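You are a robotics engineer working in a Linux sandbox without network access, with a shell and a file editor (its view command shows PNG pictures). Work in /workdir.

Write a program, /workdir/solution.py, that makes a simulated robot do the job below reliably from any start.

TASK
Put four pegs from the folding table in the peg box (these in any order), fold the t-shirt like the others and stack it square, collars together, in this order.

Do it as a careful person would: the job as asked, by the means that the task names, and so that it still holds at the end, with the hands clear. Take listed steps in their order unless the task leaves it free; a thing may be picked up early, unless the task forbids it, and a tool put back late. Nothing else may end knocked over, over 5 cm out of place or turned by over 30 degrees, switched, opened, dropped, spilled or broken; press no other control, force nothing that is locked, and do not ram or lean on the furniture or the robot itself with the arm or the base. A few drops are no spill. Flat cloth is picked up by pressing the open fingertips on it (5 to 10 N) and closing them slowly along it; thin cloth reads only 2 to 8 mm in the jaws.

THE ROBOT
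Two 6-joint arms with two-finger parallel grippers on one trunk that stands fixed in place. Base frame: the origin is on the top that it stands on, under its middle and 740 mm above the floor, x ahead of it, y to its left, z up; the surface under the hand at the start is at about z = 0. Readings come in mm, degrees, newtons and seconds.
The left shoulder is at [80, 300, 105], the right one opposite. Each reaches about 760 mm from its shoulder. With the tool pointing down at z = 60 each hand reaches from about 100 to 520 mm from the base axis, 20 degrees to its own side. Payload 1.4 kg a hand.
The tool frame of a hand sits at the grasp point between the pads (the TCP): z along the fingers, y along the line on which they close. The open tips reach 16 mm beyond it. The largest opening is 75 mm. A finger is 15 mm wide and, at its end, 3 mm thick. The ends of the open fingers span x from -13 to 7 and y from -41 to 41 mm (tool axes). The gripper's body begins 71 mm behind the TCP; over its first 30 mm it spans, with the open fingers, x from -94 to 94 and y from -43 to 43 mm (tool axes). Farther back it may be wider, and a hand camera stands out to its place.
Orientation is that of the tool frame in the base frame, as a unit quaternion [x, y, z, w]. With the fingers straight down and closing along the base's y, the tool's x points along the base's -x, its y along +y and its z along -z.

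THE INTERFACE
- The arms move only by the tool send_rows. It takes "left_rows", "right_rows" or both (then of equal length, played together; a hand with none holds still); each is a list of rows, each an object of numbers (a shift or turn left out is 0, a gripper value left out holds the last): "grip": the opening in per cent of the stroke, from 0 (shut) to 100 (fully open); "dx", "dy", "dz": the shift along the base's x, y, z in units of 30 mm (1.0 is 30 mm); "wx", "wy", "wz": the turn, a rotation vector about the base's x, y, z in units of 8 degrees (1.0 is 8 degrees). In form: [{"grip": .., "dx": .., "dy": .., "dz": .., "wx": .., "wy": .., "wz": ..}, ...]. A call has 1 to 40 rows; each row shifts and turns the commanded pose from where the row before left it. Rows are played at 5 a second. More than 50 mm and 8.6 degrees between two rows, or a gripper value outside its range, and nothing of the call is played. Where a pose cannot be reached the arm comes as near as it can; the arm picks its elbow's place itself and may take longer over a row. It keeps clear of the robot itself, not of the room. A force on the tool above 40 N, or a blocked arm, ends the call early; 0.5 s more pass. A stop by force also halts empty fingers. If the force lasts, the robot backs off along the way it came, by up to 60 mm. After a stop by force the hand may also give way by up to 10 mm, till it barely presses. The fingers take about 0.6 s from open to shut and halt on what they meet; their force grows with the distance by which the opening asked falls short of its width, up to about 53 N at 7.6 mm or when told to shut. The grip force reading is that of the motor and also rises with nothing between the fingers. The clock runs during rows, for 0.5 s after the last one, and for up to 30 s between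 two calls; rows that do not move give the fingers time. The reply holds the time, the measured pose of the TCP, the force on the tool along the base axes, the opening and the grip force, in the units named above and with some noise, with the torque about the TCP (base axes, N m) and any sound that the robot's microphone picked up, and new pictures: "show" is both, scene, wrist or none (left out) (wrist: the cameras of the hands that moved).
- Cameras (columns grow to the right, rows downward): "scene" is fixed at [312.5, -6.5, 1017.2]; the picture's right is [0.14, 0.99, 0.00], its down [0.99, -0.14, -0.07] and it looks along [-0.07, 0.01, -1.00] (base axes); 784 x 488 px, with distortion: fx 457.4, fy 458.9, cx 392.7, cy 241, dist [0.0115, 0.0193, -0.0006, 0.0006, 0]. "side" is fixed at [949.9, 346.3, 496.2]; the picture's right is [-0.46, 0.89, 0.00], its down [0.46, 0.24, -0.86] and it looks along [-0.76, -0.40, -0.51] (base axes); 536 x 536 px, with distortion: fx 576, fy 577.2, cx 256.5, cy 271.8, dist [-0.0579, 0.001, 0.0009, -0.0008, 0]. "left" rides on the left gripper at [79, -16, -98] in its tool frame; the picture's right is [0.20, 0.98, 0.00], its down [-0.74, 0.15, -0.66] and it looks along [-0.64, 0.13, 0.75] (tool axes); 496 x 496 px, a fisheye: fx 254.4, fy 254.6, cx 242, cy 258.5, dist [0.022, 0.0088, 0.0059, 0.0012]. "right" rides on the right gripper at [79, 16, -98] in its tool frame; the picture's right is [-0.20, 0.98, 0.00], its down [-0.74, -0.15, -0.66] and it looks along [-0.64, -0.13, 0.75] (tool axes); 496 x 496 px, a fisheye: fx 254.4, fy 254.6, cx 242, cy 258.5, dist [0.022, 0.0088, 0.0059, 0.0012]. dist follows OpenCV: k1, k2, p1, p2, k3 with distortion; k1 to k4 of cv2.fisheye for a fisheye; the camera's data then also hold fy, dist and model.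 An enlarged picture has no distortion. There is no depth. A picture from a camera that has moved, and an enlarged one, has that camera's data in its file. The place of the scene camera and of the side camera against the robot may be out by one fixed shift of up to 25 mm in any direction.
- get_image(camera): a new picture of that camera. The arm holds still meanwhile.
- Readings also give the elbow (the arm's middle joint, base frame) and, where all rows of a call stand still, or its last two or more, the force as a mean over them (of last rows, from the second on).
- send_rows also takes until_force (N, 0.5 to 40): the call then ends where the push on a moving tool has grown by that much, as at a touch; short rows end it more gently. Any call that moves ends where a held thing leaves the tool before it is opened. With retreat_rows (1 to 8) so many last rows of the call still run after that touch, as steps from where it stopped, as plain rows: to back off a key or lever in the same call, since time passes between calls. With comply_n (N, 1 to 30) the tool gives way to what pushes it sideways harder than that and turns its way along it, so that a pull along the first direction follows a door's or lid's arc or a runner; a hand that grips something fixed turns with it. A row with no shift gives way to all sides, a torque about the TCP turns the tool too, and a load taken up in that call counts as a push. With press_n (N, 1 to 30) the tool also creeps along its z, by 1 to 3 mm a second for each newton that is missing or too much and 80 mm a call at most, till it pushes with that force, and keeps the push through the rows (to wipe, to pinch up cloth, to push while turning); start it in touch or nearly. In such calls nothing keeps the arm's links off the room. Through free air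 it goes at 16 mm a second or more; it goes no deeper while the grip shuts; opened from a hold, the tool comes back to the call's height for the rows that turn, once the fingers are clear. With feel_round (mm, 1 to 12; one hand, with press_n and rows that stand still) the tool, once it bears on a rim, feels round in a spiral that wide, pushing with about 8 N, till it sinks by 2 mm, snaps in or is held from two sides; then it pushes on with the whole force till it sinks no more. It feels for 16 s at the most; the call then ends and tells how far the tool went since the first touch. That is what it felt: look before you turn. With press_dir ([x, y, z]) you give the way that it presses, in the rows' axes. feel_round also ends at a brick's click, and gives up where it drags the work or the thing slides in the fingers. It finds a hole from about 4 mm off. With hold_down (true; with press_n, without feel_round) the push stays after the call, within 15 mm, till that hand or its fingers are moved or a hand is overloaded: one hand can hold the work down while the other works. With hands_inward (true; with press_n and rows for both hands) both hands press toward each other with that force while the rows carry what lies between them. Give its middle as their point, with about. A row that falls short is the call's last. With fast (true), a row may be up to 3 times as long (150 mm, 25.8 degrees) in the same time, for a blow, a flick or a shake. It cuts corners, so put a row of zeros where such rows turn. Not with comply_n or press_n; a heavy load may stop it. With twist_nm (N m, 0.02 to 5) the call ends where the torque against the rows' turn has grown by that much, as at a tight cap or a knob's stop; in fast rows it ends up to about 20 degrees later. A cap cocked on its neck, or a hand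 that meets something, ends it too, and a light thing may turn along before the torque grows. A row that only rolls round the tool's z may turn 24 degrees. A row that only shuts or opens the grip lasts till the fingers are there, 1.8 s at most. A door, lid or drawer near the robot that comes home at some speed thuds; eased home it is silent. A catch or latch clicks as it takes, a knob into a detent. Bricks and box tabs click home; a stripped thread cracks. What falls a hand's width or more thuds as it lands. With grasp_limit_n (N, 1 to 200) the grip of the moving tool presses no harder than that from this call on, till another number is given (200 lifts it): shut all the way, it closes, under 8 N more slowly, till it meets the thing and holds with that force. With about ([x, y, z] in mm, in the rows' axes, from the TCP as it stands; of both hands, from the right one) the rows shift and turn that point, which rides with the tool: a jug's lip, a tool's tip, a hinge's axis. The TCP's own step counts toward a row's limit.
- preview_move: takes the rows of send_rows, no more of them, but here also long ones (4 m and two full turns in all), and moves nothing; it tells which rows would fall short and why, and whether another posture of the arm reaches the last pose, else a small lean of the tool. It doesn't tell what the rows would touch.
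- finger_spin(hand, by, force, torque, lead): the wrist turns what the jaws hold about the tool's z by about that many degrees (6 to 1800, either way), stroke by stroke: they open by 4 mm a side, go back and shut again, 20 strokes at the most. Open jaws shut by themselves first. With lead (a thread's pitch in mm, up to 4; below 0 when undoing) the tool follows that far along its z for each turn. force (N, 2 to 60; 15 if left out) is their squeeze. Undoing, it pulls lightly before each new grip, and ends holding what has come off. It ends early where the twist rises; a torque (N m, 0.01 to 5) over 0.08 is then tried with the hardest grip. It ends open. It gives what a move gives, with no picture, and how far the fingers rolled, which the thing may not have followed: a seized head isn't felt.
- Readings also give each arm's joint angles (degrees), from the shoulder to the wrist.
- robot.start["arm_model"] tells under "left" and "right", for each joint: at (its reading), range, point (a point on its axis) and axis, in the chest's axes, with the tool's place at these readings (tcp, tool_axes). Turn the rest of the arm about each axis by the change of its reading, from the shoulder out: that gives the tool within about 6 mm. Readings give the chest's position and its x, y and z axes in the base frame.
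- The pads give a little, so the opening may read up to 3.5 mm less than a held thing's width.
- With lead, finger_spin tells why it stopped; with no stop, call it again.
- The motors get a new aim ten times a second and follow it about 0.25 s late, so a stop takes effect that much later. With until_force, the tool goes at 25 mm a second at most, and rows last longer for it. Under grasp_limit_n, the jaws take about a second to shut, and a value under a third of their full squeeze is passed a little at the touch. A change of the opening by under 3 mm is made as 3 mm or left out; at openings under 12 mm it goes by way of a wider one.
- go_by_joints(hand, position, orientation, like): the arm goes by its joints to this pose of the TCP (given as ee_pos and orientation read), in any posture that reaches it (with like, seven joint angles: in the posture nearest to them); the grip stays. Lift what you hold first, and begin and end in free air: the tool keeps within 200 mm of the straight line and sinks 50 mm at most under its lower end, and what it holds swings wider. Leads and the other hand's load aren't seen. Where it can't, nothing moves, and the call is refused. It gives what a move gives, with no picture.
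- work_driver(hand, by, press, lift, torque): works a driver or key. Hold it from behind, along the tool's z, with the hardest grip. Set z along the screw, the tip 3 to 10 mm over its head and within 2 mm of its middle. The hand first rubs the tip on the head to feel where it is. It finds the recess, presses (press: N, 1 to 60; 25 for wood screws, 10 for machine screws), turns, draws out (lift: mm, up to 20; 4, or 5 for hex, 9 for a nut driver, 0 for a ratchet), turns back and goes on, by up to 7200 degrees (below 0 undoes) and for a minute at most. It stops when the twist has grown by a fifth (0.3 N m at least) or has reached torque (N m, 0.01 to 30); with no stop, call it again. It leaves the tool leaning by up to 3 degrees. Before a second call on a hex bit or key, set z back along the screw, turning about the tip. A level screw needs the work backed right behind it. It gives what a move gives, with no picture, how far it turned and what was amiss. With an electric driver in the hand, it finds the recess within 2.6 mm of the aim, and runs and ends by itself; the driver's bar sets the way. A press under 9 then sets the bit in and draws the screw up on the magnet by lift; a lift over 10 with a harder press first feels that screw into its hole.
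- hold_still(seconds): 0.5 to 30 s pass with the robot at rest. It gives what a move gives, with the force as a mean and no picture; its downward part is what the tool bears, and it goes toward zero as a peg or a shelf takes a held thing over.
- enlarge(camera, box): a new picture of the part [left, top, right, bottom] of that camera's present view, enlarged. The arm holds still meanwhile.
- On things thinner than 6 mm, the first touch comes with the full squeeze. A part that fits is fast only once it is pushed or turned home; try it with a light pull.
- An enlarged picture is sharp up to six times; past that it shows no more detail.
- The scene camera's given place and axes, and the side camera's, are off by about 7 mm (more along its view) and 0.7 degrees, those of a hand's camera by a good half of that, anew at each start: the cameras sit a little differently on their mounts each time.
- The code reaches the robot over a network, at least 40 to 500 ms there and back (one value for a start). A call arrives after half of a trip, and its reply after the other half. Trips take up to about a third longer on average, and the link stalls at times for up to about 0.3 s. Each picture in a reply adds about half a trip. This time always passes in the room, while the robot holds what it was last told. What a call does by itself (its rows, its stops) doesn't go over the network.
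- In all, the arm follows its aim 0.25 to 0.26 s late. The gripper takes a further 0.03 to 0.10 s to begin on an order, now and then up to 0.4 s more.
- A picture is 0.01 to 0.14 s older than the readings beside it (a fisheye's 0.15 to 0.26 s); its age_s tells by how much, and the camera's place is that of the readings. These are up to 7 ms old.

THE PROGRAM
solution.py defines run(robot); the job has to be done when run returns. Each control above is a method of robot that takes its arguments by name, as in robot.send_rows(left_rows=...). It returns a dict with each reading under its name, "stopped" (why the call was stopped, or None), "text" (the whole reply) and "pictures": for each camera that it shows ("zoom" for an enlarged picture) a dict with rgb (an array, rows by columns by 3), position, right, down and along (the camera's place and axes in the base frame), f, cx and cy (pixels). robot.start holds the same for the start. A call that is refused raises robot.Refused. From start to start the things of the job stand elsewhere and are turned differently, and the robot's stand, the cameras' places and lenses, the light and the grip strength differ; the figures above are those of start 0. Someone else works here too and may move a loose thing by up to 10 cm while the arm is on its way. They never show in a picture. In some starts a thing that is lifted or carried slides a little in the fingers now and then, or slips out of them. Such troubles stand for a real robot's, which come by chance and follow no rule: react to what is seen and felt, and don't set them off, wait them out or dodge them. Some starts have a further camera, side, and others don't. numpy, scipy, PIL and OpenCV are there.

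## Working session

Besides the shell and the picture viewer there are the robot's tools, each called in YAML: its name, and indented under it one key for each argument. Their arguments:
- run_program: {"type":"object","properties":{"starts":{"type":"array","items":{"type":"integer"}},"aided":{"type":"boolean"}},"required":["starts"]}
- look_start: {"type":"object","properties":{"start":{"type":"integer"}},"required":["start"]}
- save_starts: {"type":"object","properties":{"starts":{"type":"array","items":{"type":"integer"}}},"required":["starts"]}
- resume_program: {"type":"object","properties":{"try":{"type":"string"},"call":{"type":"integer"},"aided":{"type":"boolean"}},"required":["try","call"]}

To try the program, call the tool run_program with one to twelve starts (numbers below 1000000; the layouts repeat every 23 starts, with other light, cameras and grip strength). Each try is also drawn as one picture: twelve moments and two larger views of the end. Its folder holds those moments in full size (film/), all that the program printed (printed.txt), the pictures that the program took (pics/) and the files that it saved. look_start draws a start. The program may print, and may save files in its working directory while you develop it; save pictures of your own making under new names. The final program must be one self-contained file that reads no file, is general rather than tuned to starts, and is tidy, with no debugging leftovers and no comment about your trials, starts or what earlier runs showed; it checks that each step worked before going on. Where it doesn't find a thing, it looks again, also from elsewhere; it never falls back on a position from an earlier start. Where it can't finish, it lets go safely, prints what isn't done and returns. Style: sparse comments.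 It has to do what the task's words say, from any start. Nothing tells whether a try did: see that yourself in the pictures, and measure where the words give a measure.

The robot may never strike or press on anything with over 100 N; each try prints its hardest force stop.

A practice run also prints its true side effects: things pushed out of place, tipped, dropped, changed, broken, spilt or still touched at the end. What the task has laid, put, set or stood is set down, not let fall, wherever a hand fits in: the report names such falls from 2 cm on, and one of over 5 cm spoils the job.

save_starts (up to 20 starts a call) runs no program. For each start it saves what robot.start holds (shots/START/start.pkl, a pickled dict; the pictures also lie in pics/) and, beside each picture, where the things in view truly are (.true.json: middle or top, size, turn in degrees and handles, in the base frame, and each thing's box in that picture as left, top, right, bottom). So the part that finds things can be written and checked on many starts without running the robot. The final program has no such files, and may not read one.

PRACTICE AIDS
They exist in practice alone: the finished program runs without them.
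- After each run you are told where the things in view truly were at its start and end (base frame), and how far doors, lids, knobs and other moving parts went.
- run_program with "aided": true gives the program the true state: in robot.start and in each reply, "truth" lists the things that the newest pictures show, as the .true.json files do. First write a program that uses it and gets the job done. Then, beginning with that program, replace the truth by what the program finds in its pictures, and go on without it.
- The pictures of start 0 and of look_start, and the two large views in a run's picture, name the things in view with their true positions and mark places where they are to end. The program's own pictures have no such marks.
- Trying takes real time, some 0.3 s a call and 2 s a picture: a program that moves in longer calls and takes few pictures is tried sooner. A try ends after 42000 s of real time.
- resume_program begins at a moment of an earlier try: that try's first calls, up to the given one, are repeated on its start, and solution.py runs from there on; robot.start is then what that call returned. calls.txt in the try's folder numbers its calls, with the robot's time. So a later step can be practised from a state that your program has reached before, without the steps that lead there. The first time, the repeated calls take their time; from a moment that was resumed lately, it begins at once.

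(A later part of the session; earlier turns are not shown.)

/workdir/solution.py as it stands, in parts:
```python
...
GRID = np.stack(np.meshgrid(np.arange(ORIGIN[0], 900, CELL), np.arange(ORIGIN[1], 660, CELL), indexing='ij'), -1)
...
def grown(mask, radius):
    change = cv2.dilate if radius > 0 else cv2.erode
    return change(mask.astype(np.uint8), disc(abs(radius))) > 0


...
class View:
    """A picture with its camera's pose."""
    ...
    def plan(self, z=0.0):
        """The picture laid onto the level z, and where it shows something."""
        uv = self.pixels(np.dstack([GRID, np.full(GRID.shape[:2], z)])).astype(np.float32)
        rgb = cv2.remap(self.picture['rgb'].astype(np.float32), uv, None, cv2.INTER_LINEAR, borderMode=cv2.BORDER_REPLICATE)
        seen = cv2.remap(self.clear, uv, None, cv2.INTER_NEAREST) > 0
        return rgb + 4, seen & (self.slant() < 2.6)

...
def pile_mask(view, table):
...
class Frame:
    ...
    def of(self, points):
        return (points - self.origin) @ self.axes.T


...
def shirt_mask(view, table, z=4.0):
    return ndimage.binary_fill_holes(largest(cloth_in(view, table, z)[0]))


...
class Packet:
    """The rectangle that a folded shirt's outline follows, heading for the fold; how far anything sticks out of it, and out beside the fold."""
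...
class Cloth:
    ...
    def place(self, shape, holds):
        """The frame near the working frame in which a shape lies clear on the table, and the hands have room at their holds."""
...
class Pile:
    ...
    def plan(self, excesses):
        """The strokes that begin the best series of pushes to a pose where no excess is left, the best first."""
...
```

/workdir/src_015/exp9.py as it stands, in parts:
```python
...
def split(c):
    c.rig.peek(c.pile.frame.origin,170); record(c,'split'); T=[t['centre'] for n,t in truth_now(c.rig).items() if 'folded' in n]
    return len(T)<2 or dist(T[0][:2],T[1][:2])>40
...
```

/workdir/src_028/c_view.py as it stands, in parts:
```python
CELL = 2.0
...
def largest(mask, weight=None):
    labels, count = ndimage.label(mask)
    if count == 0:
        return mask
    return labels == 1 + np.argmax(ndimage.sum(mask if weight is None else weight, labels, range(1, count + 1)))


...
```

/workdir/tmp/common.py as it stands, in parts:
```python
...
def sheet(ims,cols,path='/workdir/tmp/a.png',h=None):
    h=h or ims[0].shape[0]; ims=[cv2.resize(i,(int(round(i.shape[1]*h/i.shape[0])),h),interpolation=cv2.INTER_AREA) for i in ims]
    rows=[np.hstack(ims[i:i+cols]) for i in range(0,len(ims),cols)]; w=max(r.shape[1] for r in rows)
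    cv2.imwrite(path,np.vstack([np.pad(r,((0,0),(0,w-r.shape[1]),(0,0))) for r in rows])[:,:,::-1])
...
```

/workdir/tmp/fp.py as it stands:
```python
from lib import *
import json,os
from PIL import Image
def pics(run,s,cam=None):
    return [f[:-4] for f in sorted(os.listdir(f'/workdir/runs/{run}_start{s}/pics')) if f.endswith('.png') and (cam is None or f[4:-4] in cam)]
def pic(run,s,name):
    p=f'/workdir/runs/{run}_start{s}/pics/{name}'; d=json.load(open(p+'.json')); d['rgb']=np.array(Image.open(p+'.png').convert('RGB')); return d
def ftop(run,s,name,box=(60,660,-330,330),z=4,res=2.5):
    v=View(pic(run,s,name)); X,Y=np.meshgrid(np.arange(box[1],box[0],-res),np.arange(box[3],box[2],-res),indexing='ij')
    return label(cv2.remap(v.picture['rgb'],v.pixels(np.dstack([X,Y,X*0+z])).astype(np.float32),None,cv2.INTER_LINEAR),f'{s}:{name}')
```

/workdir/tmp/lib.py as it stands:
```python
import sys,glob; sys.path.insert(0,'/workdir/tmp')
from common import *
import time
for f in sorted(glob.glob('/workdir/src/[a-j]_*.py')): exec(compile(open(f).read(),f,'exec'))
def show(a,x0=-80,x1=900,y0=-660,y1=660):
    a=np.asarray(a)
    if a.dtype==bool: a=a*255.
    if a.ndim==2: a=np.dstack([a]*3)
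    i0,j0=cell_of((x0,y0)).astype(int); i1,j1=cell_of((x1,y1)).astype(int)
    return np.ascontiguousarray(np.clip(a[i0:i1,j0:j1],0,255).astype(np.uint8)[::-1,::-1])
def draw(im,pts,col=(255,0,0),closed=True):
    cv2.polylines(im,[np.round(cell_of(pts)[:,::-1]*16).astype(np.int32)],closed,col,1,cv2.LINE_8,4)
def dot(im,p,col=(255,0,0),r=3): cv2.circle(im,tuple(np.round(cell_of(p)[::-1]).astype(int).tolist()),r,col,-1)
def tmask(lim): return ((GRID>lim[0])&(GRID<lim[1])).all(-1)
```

View /workdir/tmp/c229.png

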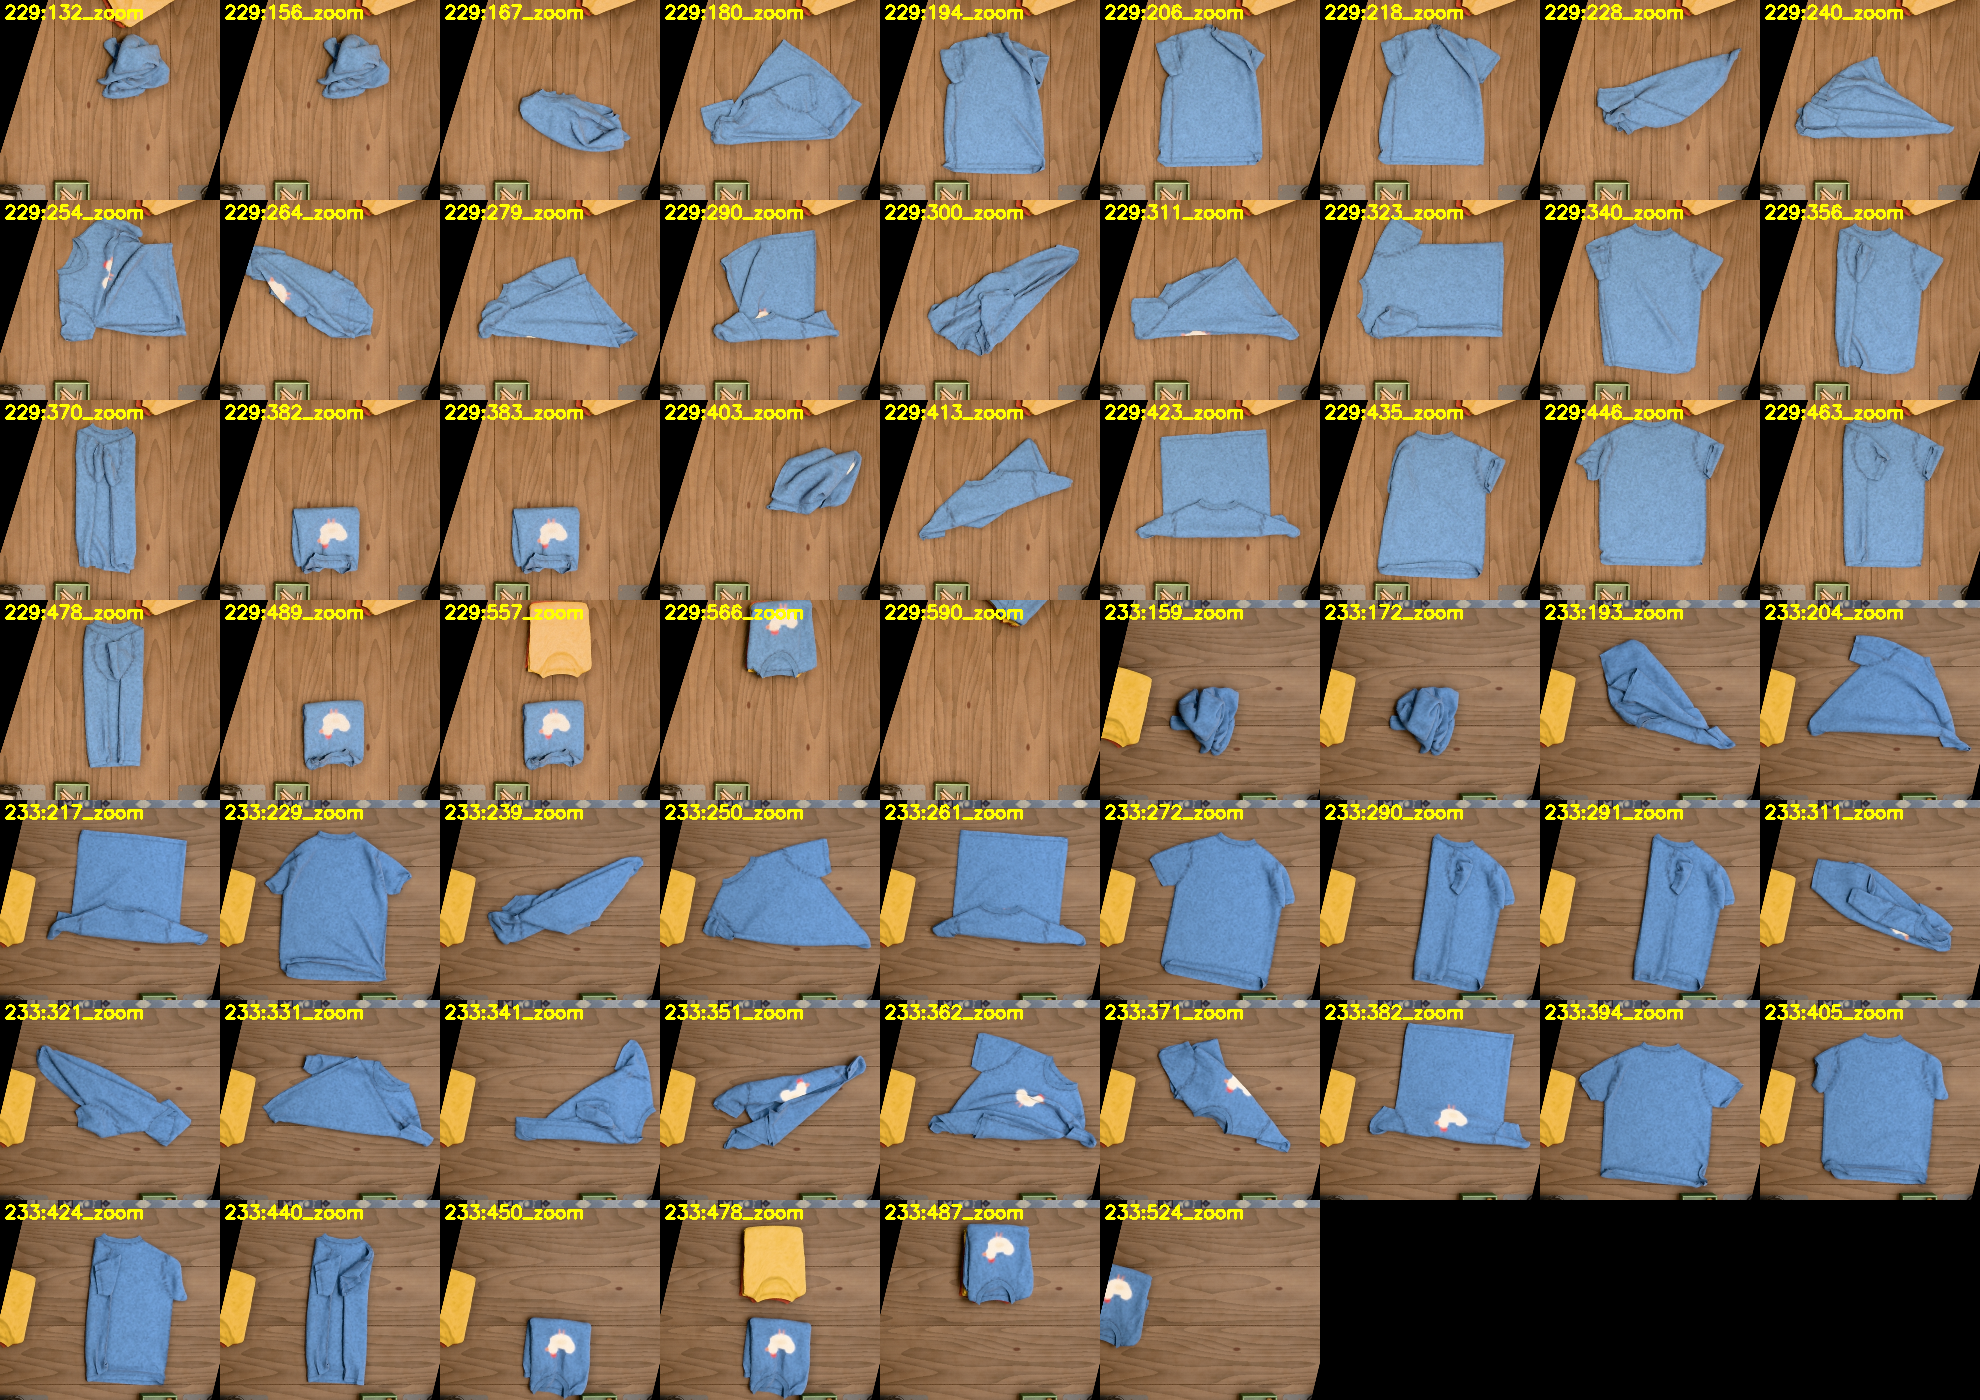

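```bash
cd /workdir; cat > tmp/v28l.py <<'E'
from fp import *
import lib
lib.note=lambda *a:None
table=tmask(np.array([[-60,-600],[900,700.]]))
s=231; ims=[]
for n in pics('028',s)[-34:]:
    v=View(pic('028',s,n))
    for name,m,z in (('blue',shirt_mask(v,table,56.0),56),('yellow',pile_mask(v,table)[0],42)):
        if not 7500<m.sum()<13500 or (grown(m,6)&~grown(v.plan(z)[1],-4)).sum()>10 or GRID[m].mean(0)[0]<330: continue
        p=Packet(m,0); u=p.frame.of(GRID[m])[:,1]
        print(n,name,np.round(p.frame.origin),round(p.frame.head),np.round(p.size),'widest',round(np.ptp(u)),'camera z',round(v.place[2]))
        c=p.frame.origin; ims.append(ftop('028',s,n,(c[0]-160,c[0]+160,c[1]-160,c[1]+160),z,0.9))
sheet(ims[-10:],5)
E
python3 tmp/v28l.py; cmp solution.py runs/028_start228/solution.py && echo same
```

```text
311_left yellow [396. 371.] -17 [224. 184.] widest 186 camera z 410
321_left yellow [544. 325.] -8 [227. 181.] widest 184 camera z 411
330_left yellow [545. 268.] -3 [229. 184.] widest 184 camera z 412
337_scene yellow [499. 125.] -4 [223. 181.] widest 184 camera z 1301
345_scene yellow [492. -20.] -8 [223. 182.] widest 188 camera z 1301
346_zoom yellow [492. -20.] -8 [223. 181.] widest 188 camera z 1301
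380_left blue [463. 257.] 16 [224. 206.] widest 210 camera z 412
389_left blue [448. 311.] 29 [226. 207.] widest 209 camera z 409
398_left blue [409. 468.] 10 [226. 210.] widest 215 camera z 407
401_right yellow [787. 190.] -4 [221. 155.] widest 174 camera z 376
411_left blue [393. 389.] -17 [218. 210.] widest 214 camera z 405
416_left blue [395. 391.] -16 [216. 210.] widest 214 camera z 411
same
```

View /workdir/runs/028_start231/film.png

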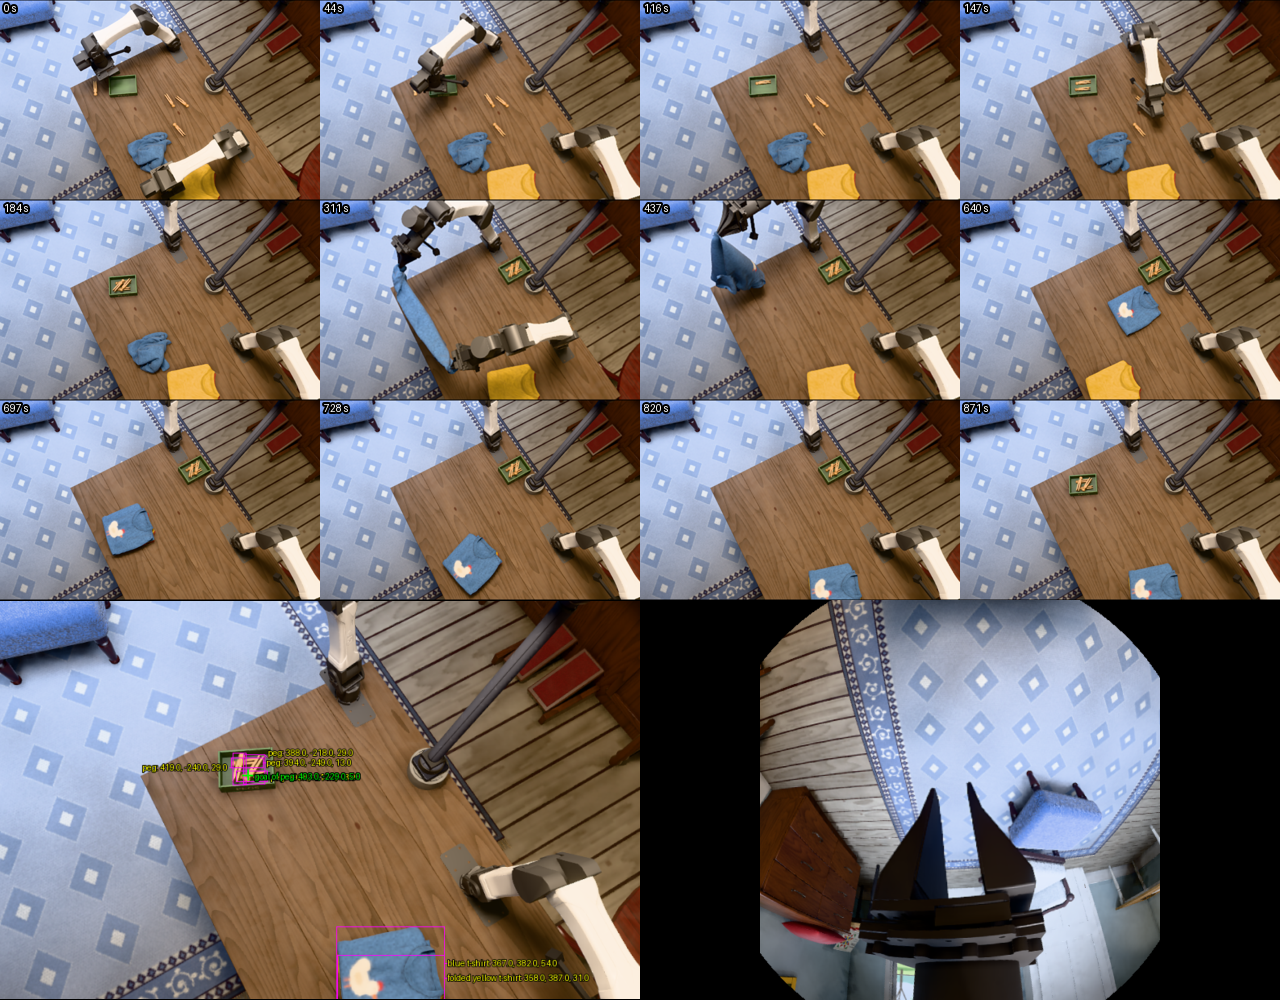

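```bash
cd /workdir; cat > tmp/v28m.py <<'E'
from fp import *
import lib
lib.note=lambda *a:None
s=231; ims=[]
ns=[n for n in pics('028',s,('zoom','scene')) if 344<=int(n[:3])<=380]; print(ns)
for n in ns:
    v=View(pic('028',s,n)); out=[]
    for z in (42,56,68):
        rgb,seen=v.plan(z); r,g,b=cv2.split(rgb)
        near=(GRID[...,0]>340)&(GRID[...,0]<640)&(np.abs(GRID[...,1])<330)
        m=ndimage.binary_fill_holes(largest(near&seen&((b>1.05*r) if int(n[:3])>350 else (r>2.2*b)&(g>1.7*b))))
        if m.sum()<6000: continue
        p=Packet(m,0); u=p.frame.of(GRID[m])[:,1]; out.append((z,np.round(p.size,1).tolist(),round(np.ptp(u)+CELL,1)))
    print(n,np.round(p.frame.origin),out)
    c=p.frame.origin; ims.append(ftop('028',s,n,(c[0]-160,c[0]+160,c[1]-160,c[1]+160),56,0.8))
sheet(ims[:8],4)
E
python3 tmp/v28m.py
```

```text
['345_scene', '346_zoom', '355_zoom', '356_scene', '357_scene', '364_scene', '371_scene', '378_scene']
345_scene [493.  -5.] [(42, [228.5, 197.0], np.float64(220.6)), (56, [227.0, 194.5], np.float64(218.5)), (68, [224.1, 192.3], np.float64(211.1))]
346_zoom [493.  -3.] [(42, [424.1, 117.9], np.float64(241.1)), (56, [301.2, 192.3], np.float64(307.0)), (68, [222.3, 195.7], np.float64(237.6))]
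355_zoom [494. -17.] [(42, [223.9, 207.9], np.float64(212.5)), (56, [221.3, 205.6], np.float64(210.0)), (68, [219.6, 203.7], np.float64(208.1))]
356_scene [494. -17.] [(42, [223.7, 208.5], np.float64(213.3)), (56, [221.1, 206.1], np.float64(211.2)), (68, [219.6, 204.1], np.float64(208.9))]
357_scene [494. -17.] [(42, [223.7, 208.7], np.float64(213.3)), (56, [221.1, 206.2], np.float64(210.9)), (68, [219.7, 204.3], np.float64(208.9))]
364_scene [483. 125.] [(42, [222.9, 209.0], np.float64(214.0)), (56, [220.5, 206.9], np.float64(211.8)), (68, [218.7, 204.7], np.float64(209.8))]
371_scene [469. 177.] [(42, [223.0, 208.7], np.float64(214.2)), (56, [220.5, 206.5], np.float64(211.8)), (68, [218.4, 204.4], np.float64(209.7))]
378_scene [446. 244.] [(42, [216.8, 177.5], np.float64(196.8)), (56, [215.6, 175.9], np.float64(195.1)), (68, [214.2, 174.4], np.float64(193.4))]
```

View /workdir/tmp/a.png

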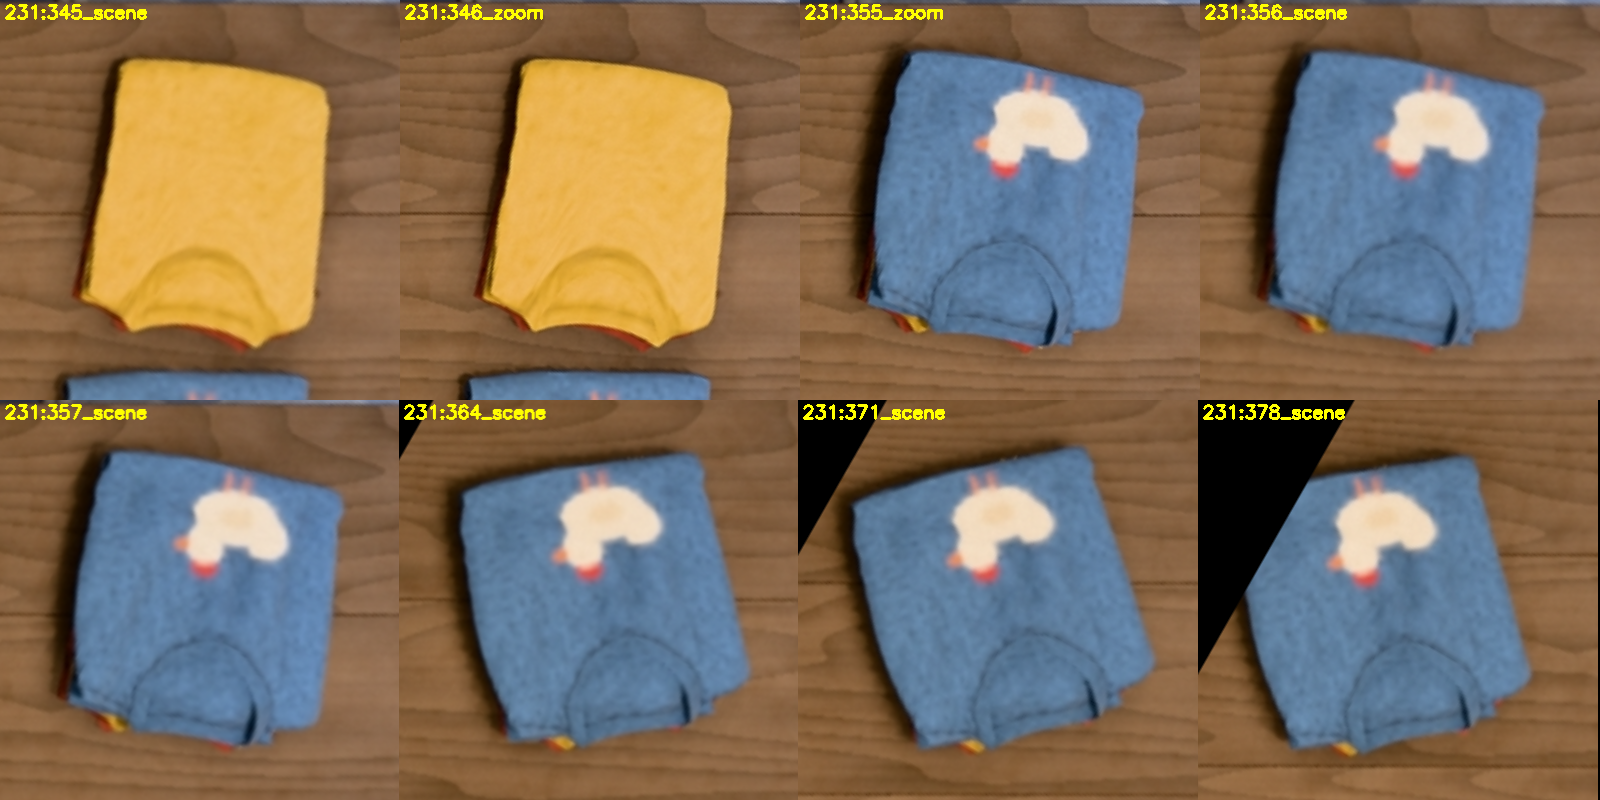

